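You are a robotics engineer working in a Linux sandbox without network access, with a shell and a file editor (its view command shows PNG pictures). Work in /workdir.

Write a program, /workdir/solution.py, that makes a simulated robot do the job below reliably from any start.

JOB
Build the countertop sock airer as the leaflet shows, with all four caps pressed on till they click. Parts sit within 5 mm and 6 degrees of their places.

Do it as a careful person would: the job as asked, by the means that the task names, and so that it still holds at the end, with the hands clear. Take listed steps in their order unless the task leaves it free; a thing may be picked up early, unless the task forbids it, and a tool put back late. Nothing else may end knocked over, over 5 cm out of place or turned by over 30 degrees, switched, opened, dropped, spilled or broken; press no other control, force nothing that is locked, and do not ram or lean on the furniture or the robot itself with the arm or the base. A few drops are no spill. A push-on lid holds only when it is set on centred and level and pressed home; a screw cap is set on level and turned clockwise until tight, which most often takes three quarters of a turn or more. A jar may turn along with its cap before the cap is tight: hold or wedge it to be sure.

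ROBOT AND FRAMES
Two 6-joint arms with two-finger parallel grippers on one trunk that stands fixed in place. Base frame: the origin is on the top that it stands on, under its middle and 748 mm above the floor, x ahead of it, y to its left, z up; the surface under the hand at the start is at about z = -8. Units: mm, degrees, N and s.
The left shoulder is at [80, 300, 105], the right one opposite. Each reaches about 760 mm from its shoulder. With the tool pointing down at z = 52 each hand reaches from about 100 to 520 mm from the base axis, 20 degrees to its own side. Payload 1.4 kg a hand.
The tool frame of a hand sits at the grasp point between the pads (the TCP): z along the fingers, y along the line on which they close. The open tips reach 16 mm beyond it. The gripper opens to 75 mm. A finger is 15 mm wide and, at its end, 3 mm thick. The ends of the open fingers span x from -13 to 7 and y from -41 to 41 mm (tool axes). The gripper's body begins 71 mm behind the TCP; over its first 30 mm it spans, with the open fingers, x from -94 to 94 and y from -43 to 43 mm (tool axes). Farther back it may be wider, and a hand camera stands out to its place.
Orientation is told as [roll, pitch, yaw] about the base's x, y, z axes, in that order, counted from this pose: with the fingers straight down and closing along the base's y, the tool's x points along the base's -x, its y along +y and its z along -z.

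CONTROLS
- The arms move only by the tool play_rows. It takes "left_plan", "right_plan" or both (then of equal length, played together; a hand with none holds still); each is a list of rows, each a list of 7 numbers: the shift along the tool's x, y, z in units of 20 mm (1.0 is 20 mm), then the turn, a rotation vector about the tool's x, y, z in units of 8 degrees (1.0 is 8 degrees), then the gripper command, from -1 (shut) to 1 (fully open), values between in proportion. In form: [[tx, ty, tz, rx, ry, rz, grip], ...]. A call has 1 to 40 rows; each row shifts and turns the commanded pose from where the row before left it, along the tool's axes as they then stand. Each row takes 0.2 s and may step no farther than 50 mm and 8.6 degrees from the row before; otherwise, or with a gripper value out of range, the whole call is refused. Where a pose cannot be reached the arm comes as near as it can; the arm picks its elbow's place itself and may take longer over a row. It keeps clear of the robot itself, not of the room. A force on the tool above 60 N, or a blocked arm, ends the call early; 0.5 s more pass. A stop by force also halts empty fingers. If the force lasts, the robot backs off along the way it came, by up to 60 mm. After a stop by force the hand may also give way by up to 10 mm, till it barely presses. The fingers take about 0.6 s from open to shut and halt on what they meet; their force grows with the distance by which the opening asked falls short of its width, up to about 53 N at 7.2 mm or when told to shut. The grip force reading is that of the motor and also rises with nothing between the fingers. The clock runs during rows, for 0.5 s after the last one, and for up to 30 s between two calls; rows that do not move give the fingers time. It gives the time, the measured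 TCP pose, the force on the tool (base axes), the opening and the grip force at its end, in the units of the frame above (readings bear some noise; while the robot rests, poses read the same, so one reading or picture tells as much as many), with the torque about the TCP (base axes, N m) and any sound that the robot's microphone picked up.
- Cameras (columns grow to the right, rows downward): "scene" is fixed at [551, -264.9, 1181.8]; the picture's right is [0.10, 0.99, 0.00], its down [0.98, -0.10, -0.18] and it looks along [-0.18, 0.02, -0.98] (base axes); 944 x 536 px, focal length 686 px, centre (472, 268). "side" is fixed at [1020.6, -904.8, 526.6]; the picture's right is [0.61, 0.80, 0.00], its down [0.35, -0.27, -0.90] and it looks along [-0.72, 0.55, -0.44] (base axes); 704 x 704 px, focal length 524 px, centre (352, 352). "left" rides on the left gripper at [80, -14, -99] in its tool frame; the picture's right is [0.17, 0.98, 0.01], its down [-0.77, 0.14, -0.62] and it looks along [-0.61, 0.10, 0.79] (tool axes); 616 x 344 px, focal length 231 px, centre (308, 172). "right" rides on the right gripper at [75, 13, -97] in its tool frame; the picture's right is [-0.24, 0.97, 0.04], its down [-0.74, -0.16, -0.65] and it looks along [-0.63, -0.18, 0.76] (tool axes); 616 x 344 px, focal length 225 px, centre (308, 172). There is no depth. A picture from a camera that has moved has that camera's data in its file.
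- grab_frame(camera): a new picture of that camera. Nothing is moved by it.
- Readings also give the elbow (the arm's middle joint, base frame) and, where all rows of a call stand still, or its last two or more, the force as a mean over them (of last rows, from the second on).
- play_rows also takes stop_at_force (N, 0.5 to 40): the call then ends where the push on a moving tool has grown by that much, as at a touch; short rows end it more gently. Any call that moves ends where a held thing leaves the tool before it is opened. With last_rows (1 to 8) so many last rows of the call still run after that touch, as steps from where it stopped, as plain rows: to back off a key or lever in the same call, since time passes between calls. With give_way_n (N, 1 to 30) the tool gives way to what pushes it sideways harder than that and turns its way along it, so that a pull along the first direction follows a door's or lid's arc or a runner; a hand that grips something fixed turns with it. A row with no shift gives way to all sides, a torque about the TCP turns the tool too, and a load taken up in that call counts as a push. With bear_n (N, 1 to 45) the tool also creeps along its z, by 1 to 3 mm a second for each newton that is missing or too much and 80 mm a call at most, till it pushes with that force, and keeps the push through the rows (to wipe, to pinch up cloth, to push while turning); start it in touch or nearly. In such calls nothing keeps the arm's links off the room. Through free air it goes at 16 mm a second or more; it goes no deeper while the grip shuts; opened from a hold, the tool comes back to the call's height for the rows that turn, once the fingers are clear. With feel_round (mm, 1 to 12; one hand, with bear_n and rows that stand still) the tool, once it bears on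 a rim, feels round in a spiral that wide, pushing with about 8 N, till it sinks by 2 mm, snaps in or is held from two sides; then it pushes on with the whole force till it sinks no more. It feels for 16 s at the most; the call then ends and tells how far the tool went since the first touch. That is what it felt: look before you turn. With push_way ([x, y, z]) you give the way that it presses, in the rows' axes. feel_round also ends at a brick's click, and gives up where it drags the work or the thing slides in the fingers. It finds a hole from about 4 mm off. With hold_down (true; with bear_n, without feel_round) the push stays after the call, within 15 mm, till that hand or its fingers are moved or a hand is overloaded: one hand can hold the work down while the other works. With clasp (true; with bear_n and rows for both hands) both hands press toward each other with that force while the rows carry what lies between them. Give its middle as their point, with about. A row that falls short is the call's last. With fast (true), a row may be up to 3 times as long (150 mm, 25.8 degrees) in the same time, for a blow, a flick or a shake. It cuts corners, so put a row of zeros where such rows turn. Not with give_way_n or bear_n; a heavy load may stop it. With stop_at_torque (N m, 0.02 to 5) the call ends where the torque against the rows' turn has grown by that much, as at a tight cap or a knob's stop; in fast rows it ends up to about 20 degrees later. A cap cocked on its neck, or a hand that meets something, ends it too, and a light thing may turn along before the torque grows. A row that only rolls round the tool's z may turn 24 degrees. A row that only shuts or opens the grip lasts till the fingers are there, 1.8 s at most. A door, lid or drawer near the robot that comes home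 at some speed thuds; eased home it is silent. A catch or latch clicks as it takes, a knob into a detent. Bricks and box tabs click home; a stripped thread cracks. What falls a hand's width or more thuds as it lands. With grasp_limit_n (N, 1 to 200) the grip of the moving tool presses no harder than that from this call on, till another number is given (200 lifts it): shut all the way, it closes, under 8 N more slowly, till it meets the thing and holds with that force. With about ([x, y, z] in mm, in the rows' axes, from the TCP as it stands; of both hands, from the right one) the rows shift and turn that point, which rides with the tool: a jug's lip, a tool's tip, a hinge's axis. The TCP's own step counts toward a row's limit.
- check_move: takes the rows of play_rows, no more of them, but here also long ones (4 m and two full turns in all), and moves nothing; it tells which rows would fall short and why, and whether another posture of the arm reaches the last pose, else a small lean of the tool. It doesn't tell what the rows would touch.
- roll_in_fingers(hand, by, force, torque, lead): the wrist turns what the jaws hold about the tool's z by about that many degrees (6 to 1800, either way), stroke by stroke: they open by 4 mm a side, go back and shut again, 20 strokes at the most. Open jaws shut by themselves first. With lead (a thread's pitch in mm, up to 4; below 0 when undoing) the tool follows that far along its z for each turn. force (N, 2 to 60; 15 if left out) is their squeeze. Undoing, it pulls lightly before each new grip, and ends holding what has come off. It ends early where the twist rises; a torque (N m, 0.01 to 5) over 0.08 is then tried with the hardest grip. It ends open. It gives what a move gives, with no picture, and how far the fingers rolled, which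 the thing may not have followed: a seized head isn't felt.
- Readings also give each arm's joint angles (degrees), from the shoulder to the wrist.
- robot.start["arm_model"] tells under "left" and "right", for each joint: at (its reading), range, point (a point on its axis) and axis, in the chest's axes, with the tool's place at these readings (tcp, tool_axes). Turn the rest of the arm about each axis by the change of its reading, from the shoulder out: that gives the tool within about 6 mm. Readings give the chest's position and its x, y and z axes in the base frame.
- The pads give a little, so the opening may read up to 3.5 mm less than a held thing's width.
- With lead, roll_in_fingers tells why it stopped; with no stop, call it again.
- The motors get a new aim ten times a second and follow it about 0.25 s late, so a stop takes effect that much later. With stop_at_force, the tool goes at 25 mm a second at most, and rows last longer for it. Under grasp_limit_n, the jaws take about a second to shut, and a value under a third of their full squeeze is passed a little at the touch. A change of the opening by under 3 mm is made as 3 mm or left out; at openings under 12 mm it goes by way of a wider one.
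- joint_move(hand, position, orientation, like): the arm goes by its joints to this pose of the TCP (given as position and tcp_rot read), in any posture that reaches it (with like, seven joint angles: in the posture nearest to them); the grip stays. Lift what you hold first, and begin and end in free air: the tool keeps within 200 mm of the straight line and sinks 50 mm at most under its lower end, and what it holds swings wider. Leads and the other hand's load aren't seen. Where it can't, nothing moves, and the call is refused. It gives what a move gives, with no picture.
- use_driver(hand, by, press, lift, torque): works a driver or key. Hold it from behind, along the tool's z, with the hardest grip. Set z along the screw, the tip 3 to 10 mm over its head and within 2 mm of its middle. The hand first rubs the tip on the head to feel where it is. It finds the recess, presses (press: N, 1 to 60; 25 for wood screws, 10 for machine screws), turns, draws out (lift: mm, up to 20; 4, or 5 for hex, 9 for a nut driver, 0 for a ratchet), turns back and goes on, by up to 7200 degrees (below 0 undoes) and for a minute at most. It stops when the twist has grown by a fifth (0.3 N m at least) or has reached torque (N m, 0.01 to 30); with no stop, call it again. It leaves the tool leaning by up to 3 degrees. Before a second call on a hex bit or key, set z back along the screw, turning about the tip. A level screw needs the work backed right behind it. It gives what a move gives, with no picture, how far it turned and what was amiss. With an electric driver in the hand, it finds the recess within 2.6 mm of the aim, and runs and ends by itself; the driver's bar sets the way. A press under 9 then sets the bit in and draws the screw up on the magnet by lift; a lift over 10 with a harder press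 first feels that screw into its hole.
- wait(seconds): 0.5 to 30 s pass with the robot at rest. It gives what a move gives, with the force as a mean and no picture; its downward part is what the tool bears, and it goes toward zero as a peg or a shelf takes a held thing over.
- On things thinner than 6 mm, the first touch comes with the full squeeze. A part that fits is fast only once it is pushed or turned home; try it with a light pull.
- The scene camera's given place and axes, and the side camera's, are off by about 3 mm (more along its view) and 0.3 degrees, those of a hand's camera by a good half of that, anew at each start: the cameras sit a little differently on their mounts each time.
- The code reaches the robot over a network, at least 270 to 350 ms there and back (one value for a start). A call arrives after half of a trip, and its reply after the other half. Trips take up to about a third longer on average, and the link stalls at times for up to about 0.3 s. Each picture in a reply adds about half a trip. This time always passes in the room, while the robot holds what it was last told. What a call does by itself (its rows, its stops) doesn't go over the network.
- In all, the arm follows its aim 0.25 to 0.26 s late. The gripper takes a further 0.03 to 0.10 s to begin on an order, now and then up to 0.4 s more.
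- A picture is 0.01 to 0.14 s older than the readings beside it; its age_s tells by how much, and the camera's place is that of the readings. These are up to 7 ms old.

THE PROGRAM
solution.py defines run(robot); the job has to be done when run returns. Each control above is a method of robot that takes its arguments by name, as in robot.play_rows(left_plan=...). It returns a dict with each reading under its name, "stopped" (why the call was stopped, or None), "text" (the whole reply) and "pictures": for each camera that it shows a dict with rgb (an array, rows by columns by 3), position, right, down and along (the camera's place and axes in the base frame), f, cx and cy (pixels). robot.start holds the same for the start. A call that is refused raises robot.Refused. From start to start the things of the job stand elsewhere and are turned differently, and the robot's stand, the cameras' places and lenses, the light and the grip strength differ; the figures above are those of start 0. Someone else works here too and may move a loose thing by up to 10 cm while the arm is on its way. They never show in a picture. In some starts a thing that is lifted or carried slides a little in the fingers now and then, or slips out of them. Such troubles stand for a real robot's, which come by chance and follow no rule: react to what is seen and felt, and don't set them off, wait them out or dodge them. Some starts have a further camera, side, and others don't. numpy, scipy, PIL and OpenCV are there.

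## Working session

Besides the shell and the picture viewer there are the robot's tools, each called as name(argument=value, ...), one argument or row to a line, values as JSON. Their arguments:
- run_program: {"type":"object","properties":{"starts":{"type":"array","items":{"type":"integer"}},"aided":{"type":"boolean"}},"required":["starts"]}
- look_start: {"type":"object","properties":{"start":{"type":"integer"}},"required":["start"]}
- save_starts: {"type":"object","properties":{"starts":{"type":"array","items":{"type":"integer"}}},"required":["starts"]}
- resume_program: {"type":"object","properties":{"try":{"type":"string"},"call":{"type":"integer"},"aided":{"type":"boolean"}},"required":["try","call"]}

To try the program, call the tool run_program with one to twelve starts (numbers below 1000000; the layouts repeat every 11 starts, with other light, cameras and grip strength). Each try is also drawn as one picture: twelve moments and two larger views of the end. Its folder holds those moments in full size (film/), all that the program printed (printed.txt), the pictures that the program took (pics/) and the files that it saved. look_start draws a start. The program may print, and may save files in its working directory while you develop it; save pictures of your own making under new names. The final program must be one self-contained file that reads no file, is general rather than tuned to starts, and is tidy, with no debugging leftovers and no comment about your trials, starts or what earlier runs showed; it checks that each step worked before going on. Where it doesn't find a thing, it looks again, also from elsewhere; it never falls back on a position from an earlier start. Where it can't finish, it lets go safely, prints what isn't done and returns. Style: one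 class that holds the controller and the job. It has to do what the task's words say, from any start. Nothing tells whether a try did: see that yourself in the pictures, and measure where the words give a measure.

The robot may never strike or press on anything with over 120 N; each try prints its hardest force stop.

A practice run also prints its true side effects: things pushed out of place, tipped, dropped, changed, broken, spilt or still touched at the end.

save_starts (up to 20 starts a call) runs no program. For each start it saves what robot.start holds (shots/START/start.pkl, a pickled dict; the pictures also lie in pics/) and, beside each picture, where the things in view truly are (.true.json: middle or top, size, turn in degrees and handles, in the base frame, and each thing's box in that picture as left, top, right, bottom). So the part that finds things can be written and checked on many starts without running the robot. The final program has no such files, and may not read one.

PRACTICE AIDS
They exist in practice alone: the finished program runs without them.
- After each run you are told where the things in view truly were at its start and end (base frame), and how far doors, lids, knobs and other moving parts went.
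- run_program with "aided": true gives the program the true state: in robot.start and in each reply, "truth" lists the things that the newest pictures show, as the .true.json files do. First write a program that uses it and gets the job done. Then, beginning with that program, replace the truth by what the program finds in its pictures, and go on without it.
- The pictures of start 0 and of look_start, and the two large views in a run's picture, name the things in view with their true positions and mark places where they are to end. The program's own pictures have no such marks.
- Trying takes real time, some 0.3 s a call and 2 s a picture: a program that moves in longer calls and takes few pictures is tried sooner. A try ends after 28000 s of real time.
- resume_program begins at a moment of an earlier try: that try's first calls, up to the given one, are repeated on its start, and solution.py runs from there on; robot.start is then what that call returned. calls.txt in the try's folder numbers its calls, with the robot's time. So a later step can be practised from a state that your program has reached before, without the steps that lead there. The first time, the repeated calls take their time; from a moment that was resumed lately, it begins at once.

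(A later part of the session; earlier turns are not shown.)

```bash
cd /workdir && cat src/00_head.py src/10_kit.py
```

```text
"""Builds the countertop sock airer: posts, notched bars, rails, clamp bars and caps.

One Kalman filter holds the places of all parts together with the errors of the arms and the
cameras. Every picture is matched against solid models of the parts and updates that filter.
Lengths are in mm, angles in degrees, and poses are 4 x 4 matrices.
"""
from functools import cache, lru_cache
from itertools import product
from types import SimpleNamespace as Record

import cv2
import numpy as np
from numpy.linalg import inv, norm
from scipy.optimize import linear_sum_assignment
from scipy.spatial.transform import Rotation

# ---------------------------------------------------------------------------- geometry

X, Y, Z = np.eye(3)


def shift(x=0.0, y=0.0, z=0.0):
    pose = np.eye(4)
    pose[:3, 3] = x, y, z
    return pose


def turn(axis, angle):
    i, j = {"x": (1, 2), "y": (2, 0), "z": (0, 1)}[axis]
    pose = np.eye(4)
    pose[i, i] = pose[j, j] = np.cos(np.radians(angle))
    pose[j, i] = np.sin(np.radians(angle))
    pose[i, j] = -pose[j, i]
    return pose


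def screw(twist):
    """The pose reached by a twist (shift, rotation vector), or a stack of them."""
    twist = np.asarray(twist, float)
    move, spin = twist[..., :3], np.radians(twist[..., 3:6])
    pose = np.zeros(twist.shape[:-1] + (4, 4))
    pose[..., :3, :3] = Rotation.from_rotvec(spin).as_matrix()
    pose[..., :3, 3] = move + np.cross(spin, move) / 2
    pose[..., 3, 3] = 1
    return pose


def rotation_of(pose):
    return Rotation.from_matrix(pose[:3, :3]).as_rotvec(degrees=True)


def twist_of(pose):
    spin = rotation_of(pose)
    return np.r_[pose[:3, 3] - np.cross(np.radians(spin), pose[:3, 3]) / 2, spin]


def carry(pose, points):
    return np.asarray(points, float) @ pose[:3, :3].T + pose[:3, 3]


def between(start, end, share):
    pose = start @ screw(np.r_[0, 0, 0, share * rotation_of(inv(start) @ end)])
    pose[:3, 3] = start[:3, 3] + share * (end[:3, 3] - start[:3, 3])
    return pose


def heading(vector):
    return np.degrees(np.arctan2(vector[1], vector[0]))


def unit(vectors):
    return vectors / (norm(vectors, axis=-1, keepdims=True) + 1e-12)


def ramp(values, low, high):
    return np.clip((values - low) / (high - low), 0, 1)


# ---------------------------------------------------------------------------- the arms

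UPPER_ARM, FOREARM, ELBOW_RISE, WRIST_DROP, TOOL_ASIDE, TOOL_LENGTH = 264, 245, 60, 74, 44, 166.3
TOOL_DOWN = turn("y", 180)
JOINT_LOW = np.array([-148, -88, 2, -88, 2, -118.0])
JOINT_HIGH = np.array([173, 118, 175, 88, 178, 118.0])
JOINT_PLAY, BACKLASH, MOST_TRIM = np.array([0.07, 0.06, 0.06, 0.1, 0.1, 0.1]), 0.15, 8.8
JOINT_GIVE = np.array([0.15, 0.15, 0.15, 3.4, 3.4, 3.4])  # degrees per N m
JOINT_SAG = np.array([0, 0.03, 0.03, 0.35, 0.5, 0.35])  # the same, unseen by the motors
JOINT_LEVERS = np.array([5, 6, 6, 4, 3, 2])  # about how far the hand goes per degree
FULL_OPENING = 75.0


def arm_root(side):
    """Where the first joint sits; side is 1 for the right arm and -1 for the left."""
    return shift(60, -300 * side, 105)


def link_poses(side, joints):
    """The poses of the six links and of the tool."""
    poses = [arm_root(side) @ turn("z", side * joints[0])]
    for step in (shift(20) @ turn("y", joints[1]),
                 shift(z=UPPER_ARM) @ turn("y", joints[2] - 90),
                 shift(FOREARM, 0, ELBOW_RISE) @ turn("y", joints[3] - 90),
                 shift(z=-WRIST_DROP) @ turn("x", side * (90 - joints[4])),
                 turn("z", -side * joints[5]),
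                 shift(-TOOL_ASIDE, 0, -TOOL_LENGTH) @ TOOL_DOWN):
        poses.append(poses[-1] @ step)
    return np.array(poses)


def solve_joints(side, tool):
    """The joint angles for a tool pose or a stack of them. Too far off, the elbow is out of range."""
    wrist = (tool @ [-TOOL_ASIDE, 0, -TOOL_LENGTH, 1] - arm_root(side)[:, 3]).T
    swing, axes = np.arctan2(wrist[1], wrist[0]), (tool @ TOOL_DOWN).T
    ahead = np.cos(swing) * axes[:, 0] + np.sin(swing) * axes[:, 1]
    aside = np.cos(swing) * axes[:, 1] - np.sin(swing) * axes[:, 0]
    pitch, roll = np.arctan2(ahead[2], axes[2, 2]), np.arctan2(aside[0], aside[1])
    out = np.hypot(wrist[0], wrist[1]) - 20 + WRIST_DROP * np.sin(pitch)
    up = wrist[2] + WRIST_DROP * np.cos(pitch)
    lower = np.hypot(FOREARM, ELBOW_RISE)
    cosine = (out ** 2 + up ** 2 - UPPER_ARM ** 2 - lower ** 2) / (2 * UPPER_ARM * lower)
    bend = np.arccos(np.clip(cosine, -1, 1))
    shoulder = np.arctan2(out, up) - np.arctan2(lower * np.sin(bend), UPPER_ARM + lower * np.cos(bend))
    elbow = bend + np.arctan2(ELBOW_RISE, FOREARM)
    return np.degrees([side * swing, shoulder, elbow, pitch + np.pi - shoulder - elbow,
                       np.arccos(np.clip(-side * aside[2], -1, 1)), -side * roll]).T


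def joint_room(joints):
    """Degrees left to the nearest joint end or to the stretched elbow."""
    room = np.minimum(joints - JOINT_LOW, JOINT_HIGH - joints).min(-1)
    return np.minimum(room, (joints[..., 2] - 25) / 2)


def awkwardness(joints):
    """A cost for a twisted wrist, and for an arm that is swung far round or folded back."""
    return (np.abs(joints[..., 4:] - [90, 0]).sum(-1) / 100 + np.maximum(np.abs(joints[..., 0]) - 85, 0) / 12
            + np.maximum(-joints[..., 1] - 35, 0) / 8)


def joint_axes(side, poses):
    return np.einsum("jab,jb->ja", poses[:6, :3, :3], (side * Z, Y, Y, Y, -side * X, -side * Z))


def gravity_torques(side, poses, weights=(0, 14, 10, 4.6, 4, 7, 0)):
    """Torques (N m) of weights (N) on the links and at the tool; unless given, the arm's own."""
    centres = [(0, 0, 0), (0, 0, 132), (122, 0, 55), (35, 0, -60), (0, 0, -10), (0, 0, -75), (0, 0, 10)]
    places = np.array([carry(pose, centre) for pose, centre in zip(poses, centres)])
    levers = [np.dot(weights[j:], places[j:] - poses[j, :3, 3]) for j in range(6)]
    return (np.cross(levers, -Z) * joint_axes(side, poses)).sum(1) / 1000


@lru_cache(maxsize=32)
def statics(side, *joints):
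    """Gravity's torques in a posture, and the joint turns that shift the tool along x, y and z."""
    poses = link_poses(side, joints)
    axes = joint_axes(side, poses)
    motions = np.c_[np.radians(np.cross(axes, poses[6, :3, 3] - poses[:6, :3, 3])), axes]
    return gravity_torques(side, poses), np.linalg.pinv(motions.T)[:, :3]


def corners(xs, ys, zs):
    return np.array(list(product(xs, ys, zs)), float)


def gripper_pieces(opening):
    """Convex pieces of the fingers and the palm, each as its corners in the tool frame."""
    levels = [(16, -5, 5, 3), (-3, -20, 6, 6), (-38, -55, 6, 18), (-53, -95, 6, 28),
              (-67, -95, 6, 28)]
    pieces = [corners((-95, 6), (-43, 43), (-57, -88))]
    for side in (-1, 1):
        rings = [corners((back, front), (side * opening / 2, side * (opening / 2 + thick)), [z])
                 for z, back, front, thick in levels]
        pieces += [np.vstack(pair) for pair in zip(rings, rings[1:])]
    return pieces


def beads(start, end, radius, gap):
    """Balls (x, y, z, radius) strung along a line."""
    count = int(norm(np.subtract(end, start)) / gap) + 2
    return np.c_[np.linspace(start, end, count), np.full(count, radius)]


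def paired(balls):
    return np.vstack([balls, balls * [1, -1, 1, 1]])


LINK_BALLS = {
    1: np.vstack([beads((0, 0, 0), (0, 0, 240), 40, 31), paired(np.array([0, 22, UPPER_ARM, 44]))]),
    2: np.vstack([paired(beads((0, 22, 0), (40, 20, 55), 46, 40)), beads((70, 0, 60), (220, 0, 60), 42, 25),
                  paired(np.array([FOREARM, 20, ELBOW_RISE, 38]))]),
    3: np.vstack([paired(beads((-14, 26, 0), (-14, 26, -32), 28, 20)),
                  paired(beads((15, 20, 0), (70, 6, -45), 34, 25)), beads((35, 0, -74), (80, 0, -74), 38, 20)]),
    4: beads((0, 0, 15), (0, 0, -70), 34, 15),
}


@cache
def gripper_balls(opening):
    """Balls that cover the gripper; they grow with the distance from the finger tips."""
    balls = [beads((-TOOL_ASIDE, 0, -100), (-TOOL_ASIDE, 0, -140), 30, 15)]
    for piece in gripper_pieces(opening):
        counts = np.ceil(np.ptp(piece, axis=0) / 13).astype(int) + 1
        near, far = (piece[piece[:, 2] == z] for z in np.unique(piece[:, 2]))
        for ring in np.linspace(near, far, counts[2]):
            low, high = ring.min(0), ring.max(0)
            points = corners(*(np.linspace(low[k], high[k], counts[k]) for k in (0, 1)), [low[2]])
            balls.append(np.c_[points, (16 - points[:, 2]) / 40])
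    return np.unique(np.vstack(balls), axis=0)


def pack_boxes(boxes, balls=()):
    """Boxes (each a pose and half sizes) and balls as one array whose last axis runs over them."""
    return np.array([np.c_[inv(pose)[:3], half, np.zeros(3)] for pose, half in boxes]
                    + [np.c_[np.eye(3), -ball[:3], np.zeros(3), ball[3] * X] for ball in balls], np.float32).T


def gaps(balls, boxes):
    """The distance from each ball to each of some packed boxes; below zero where they overlap."""
    beyond = np.abs(np.tensordot(balls[:, :3].astype(np.float32), boxes[:3], 1) + boxes[3]) - boxes[4]
    outside = np.sqrt((np.maximum(beyond, 0) ** 2).sum(1))
    return outside + np.minimum(beyond.max(1), 0) - boxes[5, 0] - balls[:, 3:]


def least_gap(balls, boxes):
    rough = gaps(balls[::7], boxes).min(0)
    return gaps(balls, boxes[..., rough < rough.min() + 110]).min()


def inside(points, boxes):
    """Which points lie in one of some boxes."""
    return gaps(np.pad(points, ((0, 0), (0, 1))), pack_boxes(boxes)).min(1) < 0


def span(xs, ys, zs):
    """The upright box between these limits."""
    return shift(*np.mean([xs, ys, zs], axis=1)), np.ptp([xs, ys, zs], axis=1) / 2


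ROBOT_STAND = [span((-55, 55), (-55, 55), (-20, 55)), span((-35, 35), (-40, 40), (0, 115)),
               (shift(z=70) @ turn("y", -16.5) @ shift(z=350), (20, 20, 350)),
               *(span((10, 120), (y - 122, y + 122), (-20, 30)) for y in (-300, 300)),
               *(span((10, 116), (y - 55, y + 55), (0, 145)) for y in (-300, 300))]

PARKED = {"right": np.array([-70, 5, 70, 80, 90, 0.0]), "left": np.array([30, -24, 62, 35, 90, 0.0])}

# ---------------------------------------------------------------------------- the kit
# Proportions of the kit at size 1; its real size is measured.

SOCKET_X, SOCKET_Y, SOCKET_TOP, SOCKET_FLOOR = 116.7, 143.3, 36.0, 6.6
POST_WIDTH, POST_SHOULDER, POST_LENGTH, PIN_WIDTH = 17.0, 180.0, 220.0, 8.2
BAR_WIDTH, BAR_LENGTH, NOTCHED_HEIGHT, CLAMP_HEIGHT = 21.2, 260.5, 19.1, 11.4
NOTCH_PITCH, NOTCH_WIDTH, NOTCH_FLOOR, NOTCH_BEVEL = 36.0, 13.7, 5.8, 1.5
RAIL_WIDTH, RAIL_LENGTH, RAIL_BODY, RAIL_KNOB = 13.1, 326.0, 313.0, 18.0
CAP_WIDTH, CAP_WALL, CAP_HEIGHT = 22.0, 12.5, 15.7
HOLDER_PITCH, RACK_SPAN, RACK_RISE = 53.0, 212.0, 8.9
PIN_COST = 7

ROOM, WHITE, LIT_WHITE, HOLE, WOOD, TEAL, GREY, BROWN = range(8)
LIGHT, WOODEN, TEALISH = range(3)
SQUARE, ROUND, BEVELLED = range(3)


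def block(x, y, low, high, length, width, stuff, shape=SQUARE):
    """A solid: its middle, its half sizes, its shape, and what it is made of."""
    return [x, y, (low + high) / 2, length / 2, width / 2, (high - low) / 2, shape, stuff]


def disc(x, low, high, width, stuff):
    return block(x, 0, low, high, width, width, stuff, ROUND)


def base_solids():
    solids = [block(0, 0, 0, SOCKET_FLOOR, 267, 320, WHITE)]
    for side in (-1, 1):
        solids += [block(side * 135.5, 0, 0, 18, 4, 328, WHITE),
                   block(0, side * 162, 0, 18, 275, 4, WHITE)]
    for x, y in product((-SOCKET_X, SOCKET_X), (-SOCKET_Y, SOCKET_Y)):
        solids += [block(x, y, SOCKET_FLOOR, SOCKET_TOP, 29.6, 29.6, WHITE),
                   block(x, y, SOCKET_TOP, SOCKET_TOP + 0.02, 17.8, 17.8, HOLE)]
    return solids


def bar_holes(height, width):
    return [disc(x, z - 0.02, z + 0.02, width, HOLE)
            for x, z in product((-SOCKET_X, SOCKET_X), (0, height))]


def notched_solids():
    def teeth(gap, low, high, shape):
        walls = [(k - 2.5) * NOTCH_PITCH + side * gap / 2 for k in range(6) for side in (-1, 1)]
        return [block((start + end) / 2, 0, low, high, end - start, BAR_WIDTH, WOOD, shape)
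                for start, end in np.reshape([-BAR_LENGTH / 2, *walls, BAR_LENGTH / 2], (-1, 2))]

    mouth = NOTCHED_HEIGHT - NOTCH_BEVEL
    return [block(0, 0, 0, NOTCH_FLOOR, BAR_LENGTH, BAR_WIDTH, WOOD), *bar_holes(NOTCHED_HEIGHT, 9.9),
            *teeth(NOTCH_WIDTH, NOTCH_FLOOR, mouth, BEVELLED),
            *teeth(NOTCH_WIDTH + 2 * NOTCH_BEVEL, mouth, NOTCHED_HEIGHT, SQUARE)]


SOLIDS = {kind: np.array(solids, float) for kind, solids in {
    "base": base_solids(),
    "post": [block(0, 0, 0, POST_SHOULDER, POST_WIDTH, POST_WIDTH, WOOD),
             disc(0, POST_SHOULDER, 212, PIN_WIDTH, GREY), disc(0, 212, POST_LENGTH, 6.5, GREY)],
    "notched bar": notched_solids(),
    "clamp bar": [block(0, 0, 0, CLAMP_HEIGHT, 260, 20.6, TEAL), *bar_holes(CLAMP_HEIGHT, 10.4)],
    "rail": [disc(0, -RAIL_BODY / 2, RAIL_BODY / 2, RAIL_WIDTH, LIT_WHITE),
             disc(0, RAIL_BODY / 2, RAIL_LENGTH / 2, RAIL_KNOB, GREY),
             disc(0, -RAIL_LENGTH / 2, -RAIL_BODY / 2, RAIL_KNOB, GREY)],
    "cap": [disc(0, 0, CAP_WALL, CAP_WIDTH, TEAL), disc(0, CAP_WALL, CAP_HEIGHT, 15.8, TEAL)],
    "holder": [block(0, 0, 0, 31.5, 4 * HOLDER_PITCH, HOLDER_PITCH, BROWN),
               *(block((k - 1.5) * HOLDER_PITCH, 0, 31.5, 31.52, 19, 19, HOLE) for k in range(4))],
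}.items()}


def sized(solids, size):
    return solids * np.r_[np.full(6, size), 1, 1]


def bounds(solids):
    return (solids[:, :3] - solids[:, 3:6]).min(0), (solids[:, :3] + solids[:, 3:6]).max(0)


def cast_rays(solids, eye, rays):
    """For each ray: the distance to the first solid, what that is made of, and its normal."""
    start = (eye - solids[:, :3]) / solids[:, 3:6]
    step = rays[:, None] / solids[:, 3:6] + 1e-12
    first, second = (-1 - start) / step, (1 - start) / step
    enter, leave = np.minimum(first, second), np.maximum(first, second)
    is_round = solids[:, 6] == ROUND
    a = (step[:, is_round, :2] ** 2).sum(2)
    b = (step[:, is_round, :2] * start[is_round, :2]).sum(2)
    square = b * b - a * ((start[is_round, :2] ** 2).sum(1) - 1)
    root = np.where(square > 0, np.sqrt(np.abs(square)), -1)
    enter[:, is_round, :2] = ((-b - root) / a)[..., None]
    leave[:, is_round, :2] = ((-b + root) / a)[..., None]
    depth = enter.max(2)
    depth[(depth > leave.min(2)) | (depth < 0)] = np.inf
    rows, hit = np.arange(len(rays)), depth.argmin(1)
    normals = np.eye(3)[enter[rows, hit].argmax(1)] * -np.sign(rays)
    return depth[rows, hit], solids[hit, 7].astype(int), normals


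def edge_points(solids, eye, pixel_angle):
    """Points on the edges that face the eye, their directions, and the number of their edge."""
    edges = []
    for solid in solids:
        middle, half, shape, thin = solid[:3], solid[3:6], solid[6], solid[5] < 2
        seen_from = (eye - middle) / half
        gap = 4 * pixel_angle * max(norm(np.maximum(np.abs(eye - middle) - half / 2, 0)), 40)
        lines = []
        if shape == ROUND:
            angles = np.linspace(0, 2 * np.pi, int(np.clip(7 * half[0] / gap, 12, 32)), False)
            ring = np.c_[np.cos(angles), np.sin(angles), 0 * angles]
            for end, arc in product((-1, 1), np.array_split(ring, 4)):
                if end * seen_from[2] < 1:
                    arc = arc[(arc @ seen_from > 1) & ~thin]
                edges.append((middle + half * (arc + end * Z), np.cross(Z, arc)))
            spread = np.degrees(np.arccos(1 / max(norm(seen_from[:2]), 1)))
            lines = [(turn("z", heading(seen_from) + side * spread)[:3, 0], 2) for side in (-1, 1)]
        else:
            for axis, first, second in product(range(3), (-1, 1), (-1, 1)):
                corner = np.roll([0, first, second], axis)
                if (corner * seen_from).max() > 1 and not (shape == BEVELLED if corner[2] > 0 else thin):
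                    lines.append((corner, axis))
        for corner, axis in lines:
            if half[axis] > 1.6:
                count = int(np.clip(2 * half[axis] / gap, 3, 30))
                along = np.tile(np.eye(3)[axis], (count, 1))
                shares = np.linspace(-1, 1, count + 2)[1:-1, None]
                edges.append((middle + half * (corner + shares * along), along))
    numbers = np.repeat(np.arange(len(edges)), [len(points) for points, _ in edges])
    return np.vstack([e[0] for e in edges]), np.vstack([e[1] for e in edges]), numbers


@cache
def load_balls(kind):
    """Balls that cover a part while it is carried."""
    low, high = bounds(SOLIDS[kind])
    halves = (high - low) / 2
    radius = np.sort(halves)[1]
    reach = np.eye(3)[halves.argmax()] * (halves.max() - radius)
    return beads(low + halves - reach, low + halves + reach, 1.1 * radius, 10)


def holds(kind, size):
    """Tool poses in a part's frame at which it can be held, each with a cost."""
    def hold(x, z, tilt):
        return shift(x, 0, z) @ turn("y", -tilt) @ TOOL_DOWN

    def by_the_tips(x, z, tilt):
        lowest = carry(hold(0, 0, tilt), [[-5, 0, 16], [5, 0, 16]])[:, 2].min()
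        return hold(x - 10 * np.sin(np.radians(tilt)), z - lowest, tilt)

    if kind == "post":
        for tilt in range(20, 76, 5):
            above = min((48 - 4 * np.sin(np.radians(tilt))) / np.cos(np.radians(tilt)), 85)
            for back in (2, 12):
                yield hold(0, POST_LENGTH * size - above, tilt) @ shift(z=-back), abs(tilt - 55) / 10 + back / 4
        for side, lower, tilt in product((1, -1), (0, 25, 50, 75), range(55, 91, 7)):
            yield hold(0, POST_LENGTH * size - 85 - lower, side * tilt) @ shift(z=-12), lower / 40 + tilt / 11
        for angle, tilt in product((22, 45, 68), range(35, 76, 10)):
            yield turn("z", angle) @ hold(0, POST_SHOULDER * size + 18, tilt), abs(tilt - 55) / 10 + PIN_COST
    elif kind == "cap":
        for face, tilt in product((np.eye(4), shift(z=CAP_HEIGHT * size) @ turn("x", 180)), range(-80, 81, 4)):
            yield face @ by_the_tips(0, 2.5, tilt), abs(tilt) / 8 + 6 * (tilt < 0)
    elif kind == "rail":
        for x, tilt, below in product(range(-100, 101, 20), range(-40, 41, 10), (8, 5)):
            yield turn("y", -90) @ by_the_tips(x, -below, tilt), abs(x) / 15 + abs(tilt) / 10 + 8 - below
    else:
        for x, tilt in product(range(-95, 105, 15), range(8, 45, 4)):
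            yield by_the_tips(x, 2, tilt), abs(x + 35) / 15 + max(abs(x) - 55, 0) / 8 + tilt / 10


def symmetries(kind):
    """The turns in a part's own frame that leave it as it was."""
    step = {"post": 90, "cap": 15, "rail": 6}.get(kind, 180)
    return np.array([turn("z", angle) @ turn("x", flip) for angle in range(0, 360, step)
                     for flip in ((0, 180) if kind == "rail" else (0,))])


# Per kind: its width in the grip, the gap wanted round the hand, how deep it sinks into its seat,
# the height below which it can't catch any more, the points on it that have to meet the parts
# below, and how freely it sits when built in.
PIN_LENGTH = POST_LENGTH - POST_SHOULDER
HOLES, MIDDLE = np.outer([-1, 1], SOCKET_X * X), np.zeros((1, 3))
TRAITS = {
    "post": Record(width=POST_WIDTH, gap=6, depth=SOCKET_TOP - SOCKET_FLOOR, engaged=19,
                   guides=MIDDLE, play=(0.35, 0.35, 0.1, 0.3, 0.3, 1)),
    "notched bar": Record(width=BAR_WIDTH, gap=1.8, depth=PIN_LENGTH, engaged=25,
                          guides=HOLES, play=(1.2, 1.2, 0.1, 0.4, 0.05, 0.4)),
    "rail": Record(width=RAIL_WIDTH, gap=3, depth=NOTCHED_HEIGHT - NOTCH_FLOOR, engaged=5,
                   guides=np.outer([-1, 1], SOCKET_Y * Z), play=(1, 1, 1.5, 0.3, 0.3, 0)),
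    "clamp bar": Record(width=BAR_WIDTH, gap=1.8, depth=PIN_LENGTH - NOTCHED_HEIGHT, engaged=7,
                        guides=HOLES, play=(0.5, 0.8, 0.8, 0.3, 0.4, 0.4)),
    "cap": Record(width=CAP_WIDTH, gap=2, depth=PIN_LENGTH - NOTCHED_HEIGHT - CLAMP_HEIGHT, engaged=4.8,
                  guides=MIDDLE, play=(0.5, 0.5, 0.7, 0.5, 0.5, 0)),
}
BACK_OFF, LIFT, HOVER, PRESS_ROOM = 40, 44, 10, 12
NOWHERE = shift(-2000, 0, 5000)


def changed(record, **fields):
    return Record(**vars(record) | fields)


def lying(kind, feature, length, width, level, doubts, **more):
    """How a loose part shows from above, and how freely it lies."""
    return changed(Record(kind=kind, feature=feature, length=length, width=width, level=level, doubts=doubts,
                          pose=np.eye(4), ways=(0,), floor=0, flank=6, contrast=0.7, least_score=0.7, decoys=0), **more)


FLAT, PROPPED = (1.5, 1.5, 0, 0, 0, 0.7), (1.5, 1.5, 1.5, 0.7, 0.7, 0.7)
LIES = {lie.kind: lie for lie in (
    lying("base", LIGHT, 100, 100, SOCKET_TOP, (1.2, 1.2, 0, 0, 0, 0.4), least_score=0.45),
    lying("holder", WOODEN, 4 * HOLDER_PITCH, HOLDER_PITCH, 22, (2, 2, 0, 0, 0, 1.2), least_score=0.3),
    lying("notched bar", WOODEN, BAR_LENGTH, BAR_WIDTH, 11, FLAT),
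    lying("post", WOODEN, POST_SHOULDER, POST_WIDTH, 10, (0, 1.5, 1.5, 0.7, 0, 0), ways=(0, 180),
          pose=shift(-POST_SHOULDER / 2, 0, POST_WIDTH / 2) @ turn("y", 90)),
    lying("clamp bar", TEALISH, BAR_LENGTH, BAR_WIDTH, 7, FLAT),
    lying("rail", LIGHT, RAIL_BODY, RAIL_WIDTH, 9, (-1.2, 1.5, 2, 0.7, -0.25, 0),
          pose=shift(z=RAIL_KNOB / 2) @ turn("y", 90), floor=RACK_RISE, contrast=0.25),
    lying("cap", TEALISH, CAP_WIDTH, CAP_WIDTH, 9, (1.5, 1.5, 0, 0, 0, 0)))}
FAINT_RAIL = changed(LIES["rail"], flank=1.5, contrast=0.08)

CAP_FACES = [LIES["cap"], changed(LIES["cap"], pose=shift(z=CAP_HEIGHT) @ turn("x", 180)),
             changed(LIES["cap"], pose=shift(-CAP_HEIGHT / 2, 0, CAP_WIDTH / 2) @ turn("y", 90),
                     doubts=(0, 1.5, 1.5, 4, 0, 0), ways=range(0, 360, 20))]

# After a slip, a rail may lie on the white base, long parts may lie on top of the frame,
# a post may stand, and a cap may lie on its top or its side.
STRAYED = [changed(FAINT_RAIL, floor=0) if lie.kind == "rail" else lie for lie in LIES.values()]
STRAYED += [changed(lie, floor=SOCKET_FLOOR + POST_SHOULDER) for lie in STRAYED if lie.length >= BAR_LENGTH]
STRAYED += [lying("post", WOODEN, POST_WIDTH, POST_WIDTH, 0, (1.5, 1.5, 0, 0, 0, 10)), *CAP_FACES[1:]]

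# Parts that a piece of a larger thing can be mistaken for, till that is found.
LOOKS_LIKE = {"post": ("holder", "notched bar"), "cap": ("clamp bar",)}


def leaflet_steps():
    """For each step of the leaflet, the seats to be filled, in the base's frame."""
    def seats(kind, xs, ys, z, below, turned=np.eye(4)):
        def nearest(point):
            return min(below, key=lambda seat: norm(seat.place - point))

        return [Record(kind=kind, place=place, turn=turned, part=None,
                       rests_on=[nearest(place + point) for point in carry(turned, TRAITS[kind].guides)])
                for place in corners(xs, ys, [z])]

    xs, ys, shoulder = (SOCKET_X, -SOCKET_X), (-SOCKET_Y, SOCKET_Y), SOCKET_FLOOR + POST_SHOULDER
    base = [Record(kind="base", place=np.zeros(3), turn=np.eye(4), part=None, rests_on=[])]
    posts = seats("post", xs, ys, SOCKET_FLOOR, base)
    bars = seats("notched bar", [0], ys, shoulder, posts)
    return [base, posts, bars,
            seats("rail", (2.5 - np.arange(6)) * NOTCH_PITCH, [0],
                  shoulder + NOTCH_FLOOR + RAIL_WIDTH / 2, bars, turn("z", 90) @ turn("y", 90)),
            seats("clamp bar", [0], ys, shoulder + NOTCHED_HEIGHT, posts),
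            seats("cap", xs[::-1], ys, shoulder + NOTCHED_HEIGHT + CLAMP_HEIGHT, posts)]
```

```bash
cd /workdir && cat src/50_move.py src/30_filter.py
```

```text
    # ------------------------------------------------------------------------ keeping clear

    def body_balls(self, arm, links, opening, loaded):
        """Balls that cover the arm's links, then its hand, camera and load."""
        hand = [gripper_balls(round(opening)), self.camera_balls(arm)]
        if loaded and arm.held:
            balls = load_balls(arm.held.kind) * self.size
            hand.append(np.c_[carry(self.grip_pose(arm.held), balls[:, :3]), balls[:, 3]])
        return [np.c_[carry(links[link], balls[:, :3]), balls[:, 3]]
                for link, balls in [*LINK_BALLS.items(), (-1, np.vstack(hand))]]

    def room_boxes(self):
        """Boxes round the table, the walls, the shelf and the robot's stand, and over the strip behind the parts."""
        self.rear = min([self.rear, *(carry(self.pose(part), end * RAIL_LENGTH / 2 * self.size * Z)[0] - 15
                                      for part in self.loose("rail") for end in (-1, 1) if not part.lost)])
        boxes = [*ROBOT_STAND, span((-999, 999), (-1500, 999), (-99, self.table)),
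                 span((-999, -200), (-1500, 999), (0, 999)), span((-999, 999), (480, 999), (0, 999)),
                 span((-999, -60), (40, 999), (0, 240)), span((-999, 60), (-1500, 999), (790, 999))]
        for front, edge in ((min(self.rear, 115), -405), (self.rear, -600)):
            boxes.append((shift(front, edge - 500) @ turn("y", -25) @ shift(-100, 0, 145), (100, 500, 145)))
        return boxes

    def obstacles(self, arm, planned=None):
        """Boxes round all that the arm could meet now, or when it gets to handle a planned part.

        Till the holder is found, its posts could stand anywhere on the left but where a hand began.
        """
        boxes = self.room_boxes() + self.rack
        for part in self.parts:
            boxes += [] if part is arm.held or part is planned else self.part_boxes(part)
        if self.holder.lost and norm(arm.joints - arm.first_joints) > 3:
            boxes.append(span((100, 999), (40, 999), (0, POST_LENGTH)))
        other = self.other(arm)
        links = self.true_links(other, PARKED[other.name] if planned else other.joints)
        *limbs, hand = self.body_balls(other, links, other.opening, loaded=False)
        hand = carry(inv(links[-1]), hand[:, :3])
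        pose, half = span(*zip(hand.min(0) - 25, hand.max(0) + 25))
        return pack_boxes([*boxes, (links[-1] @ pose, half)], np.vstack(limbs) + [0, 0, 0, 12])

    def clearance(self, arm, joints, boxes, opening=None, loaded=True):
        """The least gap between the arm in a posture and the boxes or its own upper arm."""
        links = self.true_links(arm, joints)
        opening = self.reading[arm.name + "_grip_width"] if opening is None else opening
        groups = self.body_balls(arm, links, opening, loaded)
        upper_arm = pack_boxes([(links[1] @ shift(z=UPPER_ARM / 2), (30, 36, UPPER_ARM / 2))])
        return min(least_gap(np.vstack(groups[:-1])[5:], boxes), least_gap(groups[-1], boxes),
                   least_gap(groups[-1], upper_arm))

    def sweep(self, arm, start, end):
        """About how far any point of the hand or its load goes between two postures."""
        points = corners((-130, 130), [0], (-100, 100))
        stations = [carry(link_poses(arm.side, joints)[-1], points)
                    for joints in np.linspace(start, end, 4)]
        return norm(np.diff(stations, axis=0), axis=2).max(1).sum() + 1e-6

    def route(self, arm, goal):
        """Postures through which the arm gets to a goal in free air, or None.

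        Where the straight way is blocked, trees of postures grow from both ends till they meet.
        """
        boxes, margin = self.obstacles(arm), 18 if arm.calibrated else 35

        def gap_at(joints):
            return self.clearance(arm, joints, boxes)

        def free_share(start, end):
            length, safe, gone = self.sweep(arm, start, end), 0, 0
            while safe < length:
                joints = start + (end - start) * gone / length
                spare = gap_at(joints) - min(margin, *(gap + 0.1 * norm((joints - tip) * JOINT_LEVERS)
                                                       for tip, gap in tips))
                if spare < 0 < gone:
                    break
                safe, gone = gone, min(gone + max(spare, 0) + 9, length)
            return safe / length

        def escape(tip):
            """A tree of small steps, each of which gains the most room."""
            tree = [[tip]]
            while len(tree) < 12 and (gap := gap_at(tip)) < 2 * margin:
                tries = [tip + step * (max(gap, 5) + 5) / self.sweep(arm, tip, tip + step)
                         for step in self.random.normal(size=(30, 6)) / JOINT_LEVERS]
                tip = max([tip, *tries], key=lambda joints: gap_at(joints) + 5 * min(joint_room(joints) - 2, 0))
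                tree.append(tree[-1] + [tip])
            return tree

        def grow(tree, aim):
            stem = tree[norm(([way[-1] for way in tree] - aim) * JOINT_LEVERS, axis=1).argmin()]
            if share := free_share(stem[-1], aim):
                tree.append(stem + [aim if share == 1 else stem[-1] + 0.7 * share * (aim - stem[-1])])
            return share

        def shortened(way):
            if len(way) < 3:
                return way
            reached = next((k for k in range(len(way) - 1, 1, -1) if free_share(way[0], way[k]) == 1), 1)
            return way[:1] + shortened(way[reached:])

        tips = [(joints, gap_at(joints) - 2) for joints in (arm.joints, goal)]
        if free_share(arm.joints, goal) == 1:
            return [goal]
        seeds, routes = [escape(tip) for tip, _ in tips], []
        trees = [tree.copy() for tree in seeds]
        for attempt in range(1500):
            own, other = trees[attempt % 2], trees[1 - attempt % 2]
            aim = own[0][0] + (other[0][0] - own[0][0]) * self.random.uniform(-0.1, 0.8)
            aim += self.random.uniform(0.2, 1 + min(attempt / 60, 3)) * self.random.normal(
                [0, -8, -10, 0, 0, 0], [8, 8, 10, 15, 10, 15])
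            if attempt > 30 and attempt % 3:
                aim = own[self.random.integers(len(own))][-1] + self.random.normal(0, 50 / JOINT_LEVERS)
            if joint_room(aim) > 3 and grow(own, aim) and grow(other, own[-1][-1]) == 1:
                routes.append(shortened(trees[0][-1] + trees[1][-1][-2::-1]))
                trees = [tree.copy() for tree in seeds]
            if len(routes) == 3 or (routes and attempt > 100):
                return min(routes, key=lambda way: sum(self.sweep(arm, *leg) for leg in zip(way, way[1:])))[1:]
        return None

    # ------------------------------------------------------------------------ moving

    def play(self, arm, poses, **options):
        """One row for each pose that the tool is to read. Returns why it stopped early, or None."""
        poses, rows = [self.read_tool(arm), *poses], []
        for before, after in zip(poses, poses[1:]):
            step = inv(before) @ after
            rows.append([*step[:3, 3] / 20, *rotation_of(step) / 8, 2 * arm.opening / FULL_OPENING - 1])
        for first in range(0, len(rows), 40):
            plan = {arm.name + "_plan": np.array(rows[first:first + 40]).tolist()}
            self.note_reading(self.robot.play_rows(**plan, **options))
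            if self.reading["stopped"]:
                break
        return self.reading["stopped"]

    def set_grip(self, arm, opening, **options):
        arm.opening = float(np.clip(opening, 0, FULL_OPENING))
        self.play(arm, [self.read_tool(arm)], **options)

    def slide(self, arm, tool, pace=15, **options):
        """Moves the tool on a straight line to a true pose, by at most pace mm a row."""
        joints = self.joints_for(arm, tool)
        trail = np.clip(arm.trail - (joints[0] - arm.joints[0]) / BACKLASH * 2, -1, 1)
        joints[0] += (arm.trail - trail) * self.state[arm.backlash_slots[0]]
        start, end = self.read_tool(arm), link_poses(arm.side, joints)[-1]
        step = inv(start) @ end
        count = int(max(norm(step[:3, 3]), 3 * norm(rotation_of(step))) / min(pace, 24)) + 1
        return self.play(arm, [between(start, end, (k + 1) / count) for k in range(count)], **options)

    def settle(self, arm, tool, tolerance, points=((0, 0, 0),), tries=5):
        """Corrects the tool's pose in free air till the given points on it are close enough."""
        for _ in range(tries):
            miss = (carry(self.tool(arm), points) - carry(tool, points)) * [1, 1, 0.5]
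            if norm(miss, axis=1).max() < tolerance or self.slide(arm, tool):
                break

    def travel(self, arm, goal):
        """Takes the arm to a posture, round whatever is in the way. False if it didn't get there."""
        way = self.route(arm, goal)
        if way is None:
            return False
        postures = []
        for start, end in zip([arm.joints, *way], way):
            count = int(max(self.sweep(arm, start, end) / 36, np.abs(end - start).sum() / 12)) + 1
            while True:
                poses = [link_poses(arm.side, joints)[-1] for joints in np.linspace(start, end, count + 1)]
                steps = [inv(before) @ after for before, after in zip(poses, poses[1:])]
                if all(norm(step[:3, 3]) < 45 and norm(rotation_of(step)) < 8 for step in steps):
                    break
                count += 1
            postures += poses  # each corner comes twice, so that the lagging arm doesn't cut it
        return not self.play(arm, postures[1:])

    def viewpoints(self, arm, target, distance, count=60):
        """Postures in free air from which the hand's camera has a clear look at a point."""
        boxes, found = self.obstacles(arm), []
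        outward = heading(target - arm_root(arm.side)[:3, 3])
        for attempt in range(30 * count):
            aim = carry(arm.bracket, unit(np.array([0, -0.38, 1])) * (distance + 3 * attempt / count))
            swing, tilt, roll = self.random.uniform([-70, -10, -60], [70, 85, 60])
            tool = (shift(*target) @ turn("z", outward + swing) @ turn("y", -tilt) @ turn("z", roll)
                    @ TOOL_DOWN @ shift(*-aim))
            joints = self.rough_joints(arm, tool)
            if joint_room(joints) > 4 and (self.clearance(arm, joints, boxes, FULL_OPENING)
                                           > (22 if arm.calibrated else 45)):
                found.append(joints)
                if len(found) == count:
                    break
        return found
class AirerBuilder:
    """The controller and the job."""

    def __init__(self, robot):
        self.robot = robot
        self.reading = robot.start
        self.random = np.random.default_rng(0)
        self.state, self.covariance = np.zeros(0), np.zeros((0, 0))
        self.size_slot = self.add_unknowns([0.06], 0.94)
        self.table_slot = self.add_unknowns([6], -6)
        self.lens_slots, self.whites = {}, {}
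        for camera in robot.start["pictures"]:
            doubt = np.array([3, 3, 5, 0.3, 0.3, 0.3]) * (0.55 if camera in ("left", "right") else 1)
            self.lens_slots[camera] = self.add_unknowns(doubt)
            self.whites[camera] = np.ones(3)
        self.arms = {"right": self.make_arm("right", 1), "left": self.make_arm("left", -1)}
        self.steps = leaflet_steps()
        self.base, self.holder = self.new_part("base"), self.new_part("holder")
        self.parts = [self.base, self.holder,
                      *(self.new_part(seat.kind) for step in self.steps[1:] for seat in step)]
        self.steps[0][0].part = self.base
        self.rear = 200
        self.clicked = False
        self.rack = []
        self.places = []
        self.lies = [changed(lie) for lie in LIES.values()]

    def make_arm(self, name, side):
        arm = Record(kind="arm", name=name, side=side, parent=None, opening=FULL_OPENING, held=None,
                     plan=None, trail=0.0, pictures=1, mishaps=[], calibrated=False)
        arm.joints = arm.first_joints = solve_joints(side, self.read_tool(arm))
        arm.first_place = self.read_tool(arm)[:3, 3]
        arm.bracket = inv(self.read_tool(arm)) @ camera_pose(self.reading["pictures"][name])
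        arm.zero_slots = self.add_unknowns([0.6, 0.6, 0.6, 3.5, 2, 2.8])
        arm.sag_slots = self.add_unknowns([0, 0.03, 0.05, 0.2, 0.5, 0], JOINT_SAG)
        arm.backlash_slots = self.add_unknowns([0.05, 0.08, 0, 0.07, 0.08, 0], [0.1, 0.1, 0, 0.17, 0.13, 0])
        arm.root_slots = self.add_unknowns([1.2, 1.2, 1.2, 0.3, 0.4, 0], [0, 0, 0, 0, -0.8, 0])
        arm.doubts = np.r_[JOINT_PLAY, 0.2, 0.2, 0.2]
        arm.slots = self.add_unknowns(arm.doubts)
        arm.all_slots = np.arange(arm.zero_slots[0], len(self.state))
        return arm

    # ------------------------------------------------------------------------ what is known

    def add_unknowns(self, doubts, values=0.0):
        slots = np.arange(len(doubts)) + len(self.state)
        self.state = np.r_[self.state, np.zeros(len(doubts)) + values]
        self.covariance = np.pad(self.covariance, (0, len(doubts)))
        self.covariance[slots, slots] = np.square(doubts)
        return slots

    @property
    def size(self):
        return self.state[self.size_slot[0]]

    @property
    def table(self):
        return self.state[self.table_slot[0]]

    def other(self, arm):
        return self.arms["left" if arm.side > 0 else "right"]

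    def upward_force(self, arm):
        return self.reading[arm.name + "_wrist_force"][2]

    def read_tool(self, arm):
        roll, pitch, yaw = self.reading[arm.name + "_tcp_rot"]
        return (shift(*self.reading[arm.name + "_position"])
                @ turn("z", yaw) @ turn("y", pitch) @ turn("x", roll) @ TOOL_DOWN)

    @staticmethod
    def arm_errors(arm, state, joints):
        """Where the arm truly stands, and by how much its joints differ from these readings.

        The readings are trimmed so that the tool's place is true in the first posture. Gravity
        takes up the backlash, except in the first joint, which trails its motor.
        """
        def untrimmed(posture, trail):
            torques = statics(arm.side, *posture)[0]
            return (state[arm.zero_slots] + state[arm.sag_slots] * torques
                    + state[arm.backlash_slots] * np.r_[trail, np.tanh(torques[1:] / 0.13)])

        first = link_poses(arm.side, arm.first_joints + untrimmed(arm.first_joints, 0))[-1]
        trim = statics(arm.side, *joints)[1] @ (arm.first_place - first[:3, 3])
        strain = max(np.abs(trim).max() / MOST_TRIM, 1)
        play = state[arm.slots] * (min(strain, 2) + abs(joints[4] - 90) / 50)
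        stand = shift(*arm.first_place + play[6:]) @ screw(state[arm.root_slots]) @ shift(*-arm.first_place)
        return stand, untrimmed(joints, arm.trail) + trim / strain + play[:6]

    def true_links(self, arm, joints, state=None):
        """Where the links and the tool truly are when the joints read like this."""
        stand, errors = self.arm_errors(arm, self.state if state is None else state, joints)
        return stand @ link_poses(arm.side, joints + errors)

    def tool(self, arm):
        return self.true_links(arm, arm.joints)[-1]

    def rough_joints(self, arm, tools):
        """About the joint readings at which the tool truly has a pose, or each of a stack of them."""
        zeros = self.state[arm.zero_slots]
        off = link_poses(arm.side, arm.first_joints + zeros)[-1] @ inv(self.true_links(arm, arm.first_joints)[-1])
        return solve_joints(arm.side, off @ tools) - zeros

    def joints_for(self, arm, tool):
        """The joint readings at which the tool truly has a pose."""
        joints = self.rough_joints(arm, tool)
        for _ in range(8):
            stand, errors = self.arm_errors(arm, self.state, joints)
            earlier, joints = joints, solve_joints(arm.side, inv(stand) @ tool) - errors
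            if np.abs(joints - earlier).max() < 0.05:
                break
        return joints

    def pose(self, thing, state=None, view=None):
        """The pose of a part, of an arm's tool, or (for None) of the table top."""
        state = self.state if state is None else state
        if thing is None:
            return shift(z=state[self.table_slot[0]])
        if thing.kind == "arm":
            return self.true_links(thing, view.postures[thing.name] if view else thing.joints, state)[-1]
        return (self.pose(thing.parent, state, view) @ thing.anchor @ screw(state[thing.slots])
                @ thing.from_pivot)

    def grip_pose(self, part):
        """The pose of a held part in the tool's frame."""
        return part.anchor @ screw(self.state[part.slots]) @ part.from_pivot

    def attach(self, part, parent, pose, doubts, pivot=np.eye(4)):
        """Notes that a part rides on a parent; the doubts hold about a pivot in the part's frame.

        A doubt below zero marks a way in which the part can only shift within that play.
        """
        part.parent = parent
        part.anchor = inv(self.pose(parent)) @ pose @ pivot
        part.from_pivot = inv(pivot)
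        part.doubts = np.array(doubts, float)
        self.forget(part, np.zeros(6))
        self.stir(part)

    def forget(self, thing, kept):
        self.state[thing.slots] *= kept
        self.covariance[thing.slots] *= kept[:, None]
        self.covariance[:, thing.slots] *= kept

    def stir(self, thing, factor=1.0):
        """Notes that a part or an arm may have moved by so many times its doubts."""
        factors = np.where(thing.doubts < 0, min(factor, 1), factor)
        self.forget(thing, np.sqrt(1 - factors ** 2 * (thing.doubts < 0)))
        self.covariance[thing.slots, thing.slots] += np.square(factors * thing.doubts)

    def allow_slide(self, part):
        """Notes that a held part may have slid down between the fingers."""
        slide = self.tool(part.parent)[2, :3] * [1, 0, 1] * (14 if part.kind == "post" else 3)
        self.covariance[np.ix_(part.slots[:3], part.slots[:3])] += np.outer(slide, slide)

    def new_part(self, kind):
        part = Record(kind=kind, slots=self.add_unknowns(np.zeros(6)), seat=None, failures=0)
        self.lose(part)
        return part

    def lose(self, part):
        self.attach(part, None, NOWHERE, np.zeros(6))
        part.lost = True

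    def rides_on(self, part, other):
        return part.parent is not None and (part.parent is other or self.rides_on(part.parent, other))

    def loose(self, kind):
        """The parts of a kind that are neither built in nor held."""
        return [part for part in self.parts if part.kind == kind and part.seat is None
                and all(part is not arm.held for arm in self.arms.values())]

    def note_reading(self, reading):
        """Takes new readings in; the more an arm has moved, the less is known of its play."""
        self.reading = reading
        heard = str(reading.get("heard"))
        self.clicked = (self.clicked or "snap" in heard or "click" in heard) and "pop" not in heard
        for arm in self.arms.values():
            joints = solve_joints(arm.side, self.read_tool(arm))
            kept = np.exp(-max(np.abs(joints - arm.joints).max() - 0.2, 0) / 40)
            arm.trail = np.clip(arm.trail - (joints[0] - arm.joints[0]) / BACKLASH, -1, 1)
            arm.joints = joints
            self.forget(arm, np.full(len(arm.slots), kept))
            self.stir(arm, np.sqrt(1 - kept ** 2))

    def eye(self, view, state=None):
        """The true pose of the camera that took a view."""
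        state = self.state if state is None else state
        arm = self.arms.get(view.camera)
        told = self.pose(arm, state, view) @ arm.bracket if arm else view.told
        return told @ screw(state[self.lens_slots[view.camera]])

    def sighting(self, view, part, state):
        """The part's pose in the camera's frame, and how it and the size vary with the state."""
        def seen(values):
            return inv(self.eye(view, values)) @ self.pose(part, values, view)

        slots = {*self.table_slot, *self.lens_slots[view.camera]}
        for thing in (part, self.arms.get(view.camera)):
            while thing is not None:
                slots.update(thing.all_slots if thing.kind == "arm" else thing.slots)
                thing = thing.parent
        pose, slopes = seen(state), np.zeros((7, len(state)))
        for slot in slots:
            if self.covariance[slot, slot] > 0:
                nudged = state.copy()
                nudged[slot] += 1e-3
                slopes[:6, slot] = twist_of(inv(pose) @ seen(nudged)) / 1e-3
        slopes[6, self.size_slot] = 1
        return pose, slopes

    def tie(self, view, part):
        """Notes that a part's place on the table was read from a view, and so shares its errors."""
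        pose, slopes = self.sighting(view, part, self.state)
        slopes[:, part.slots] = 0
        sight, up, follow = inv(pose)[:3, 3], self.pose(part)[2, :3], np.eye(len(self.state))
        follow[part.slots[:3]] -= (np.eye(3) - np.outer(sight, up) / (sight @ up)) @ slopes[:3]
        follow[part.slots[3:]] -= np.outer(up, up) @ slopes[3:6]
        self.covariance = follow @ self.covariance @ follow.T

    def absorb(self, view, part, match):
        """The iterated Kalman update with one matched part."""
        state = self.state
        for _ in range(4):
            pose, slopes = self.sighting(view, part, state)
            miss = np.r_[twist_of(inv(match.pose) @ pose), state[self.size_slot] - match.size]
            miss += slopes @ (self.state - state)
            shared = self.covariance @ slopes.T
            gain = shared @ inv(np.eye(7) + match.information @ slopes @ shared)
            earlier, state = state, self.state + gain @ (match.pull - match.information @ miss)
            if np.abs(state - earlier).max() < 0.5:
                break
        covariance = self.covariance - gain @ match.information @ shared.T
        self.state, self.covariance = state, (covariance + covariance.T) / 2
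        part.lost = False
```

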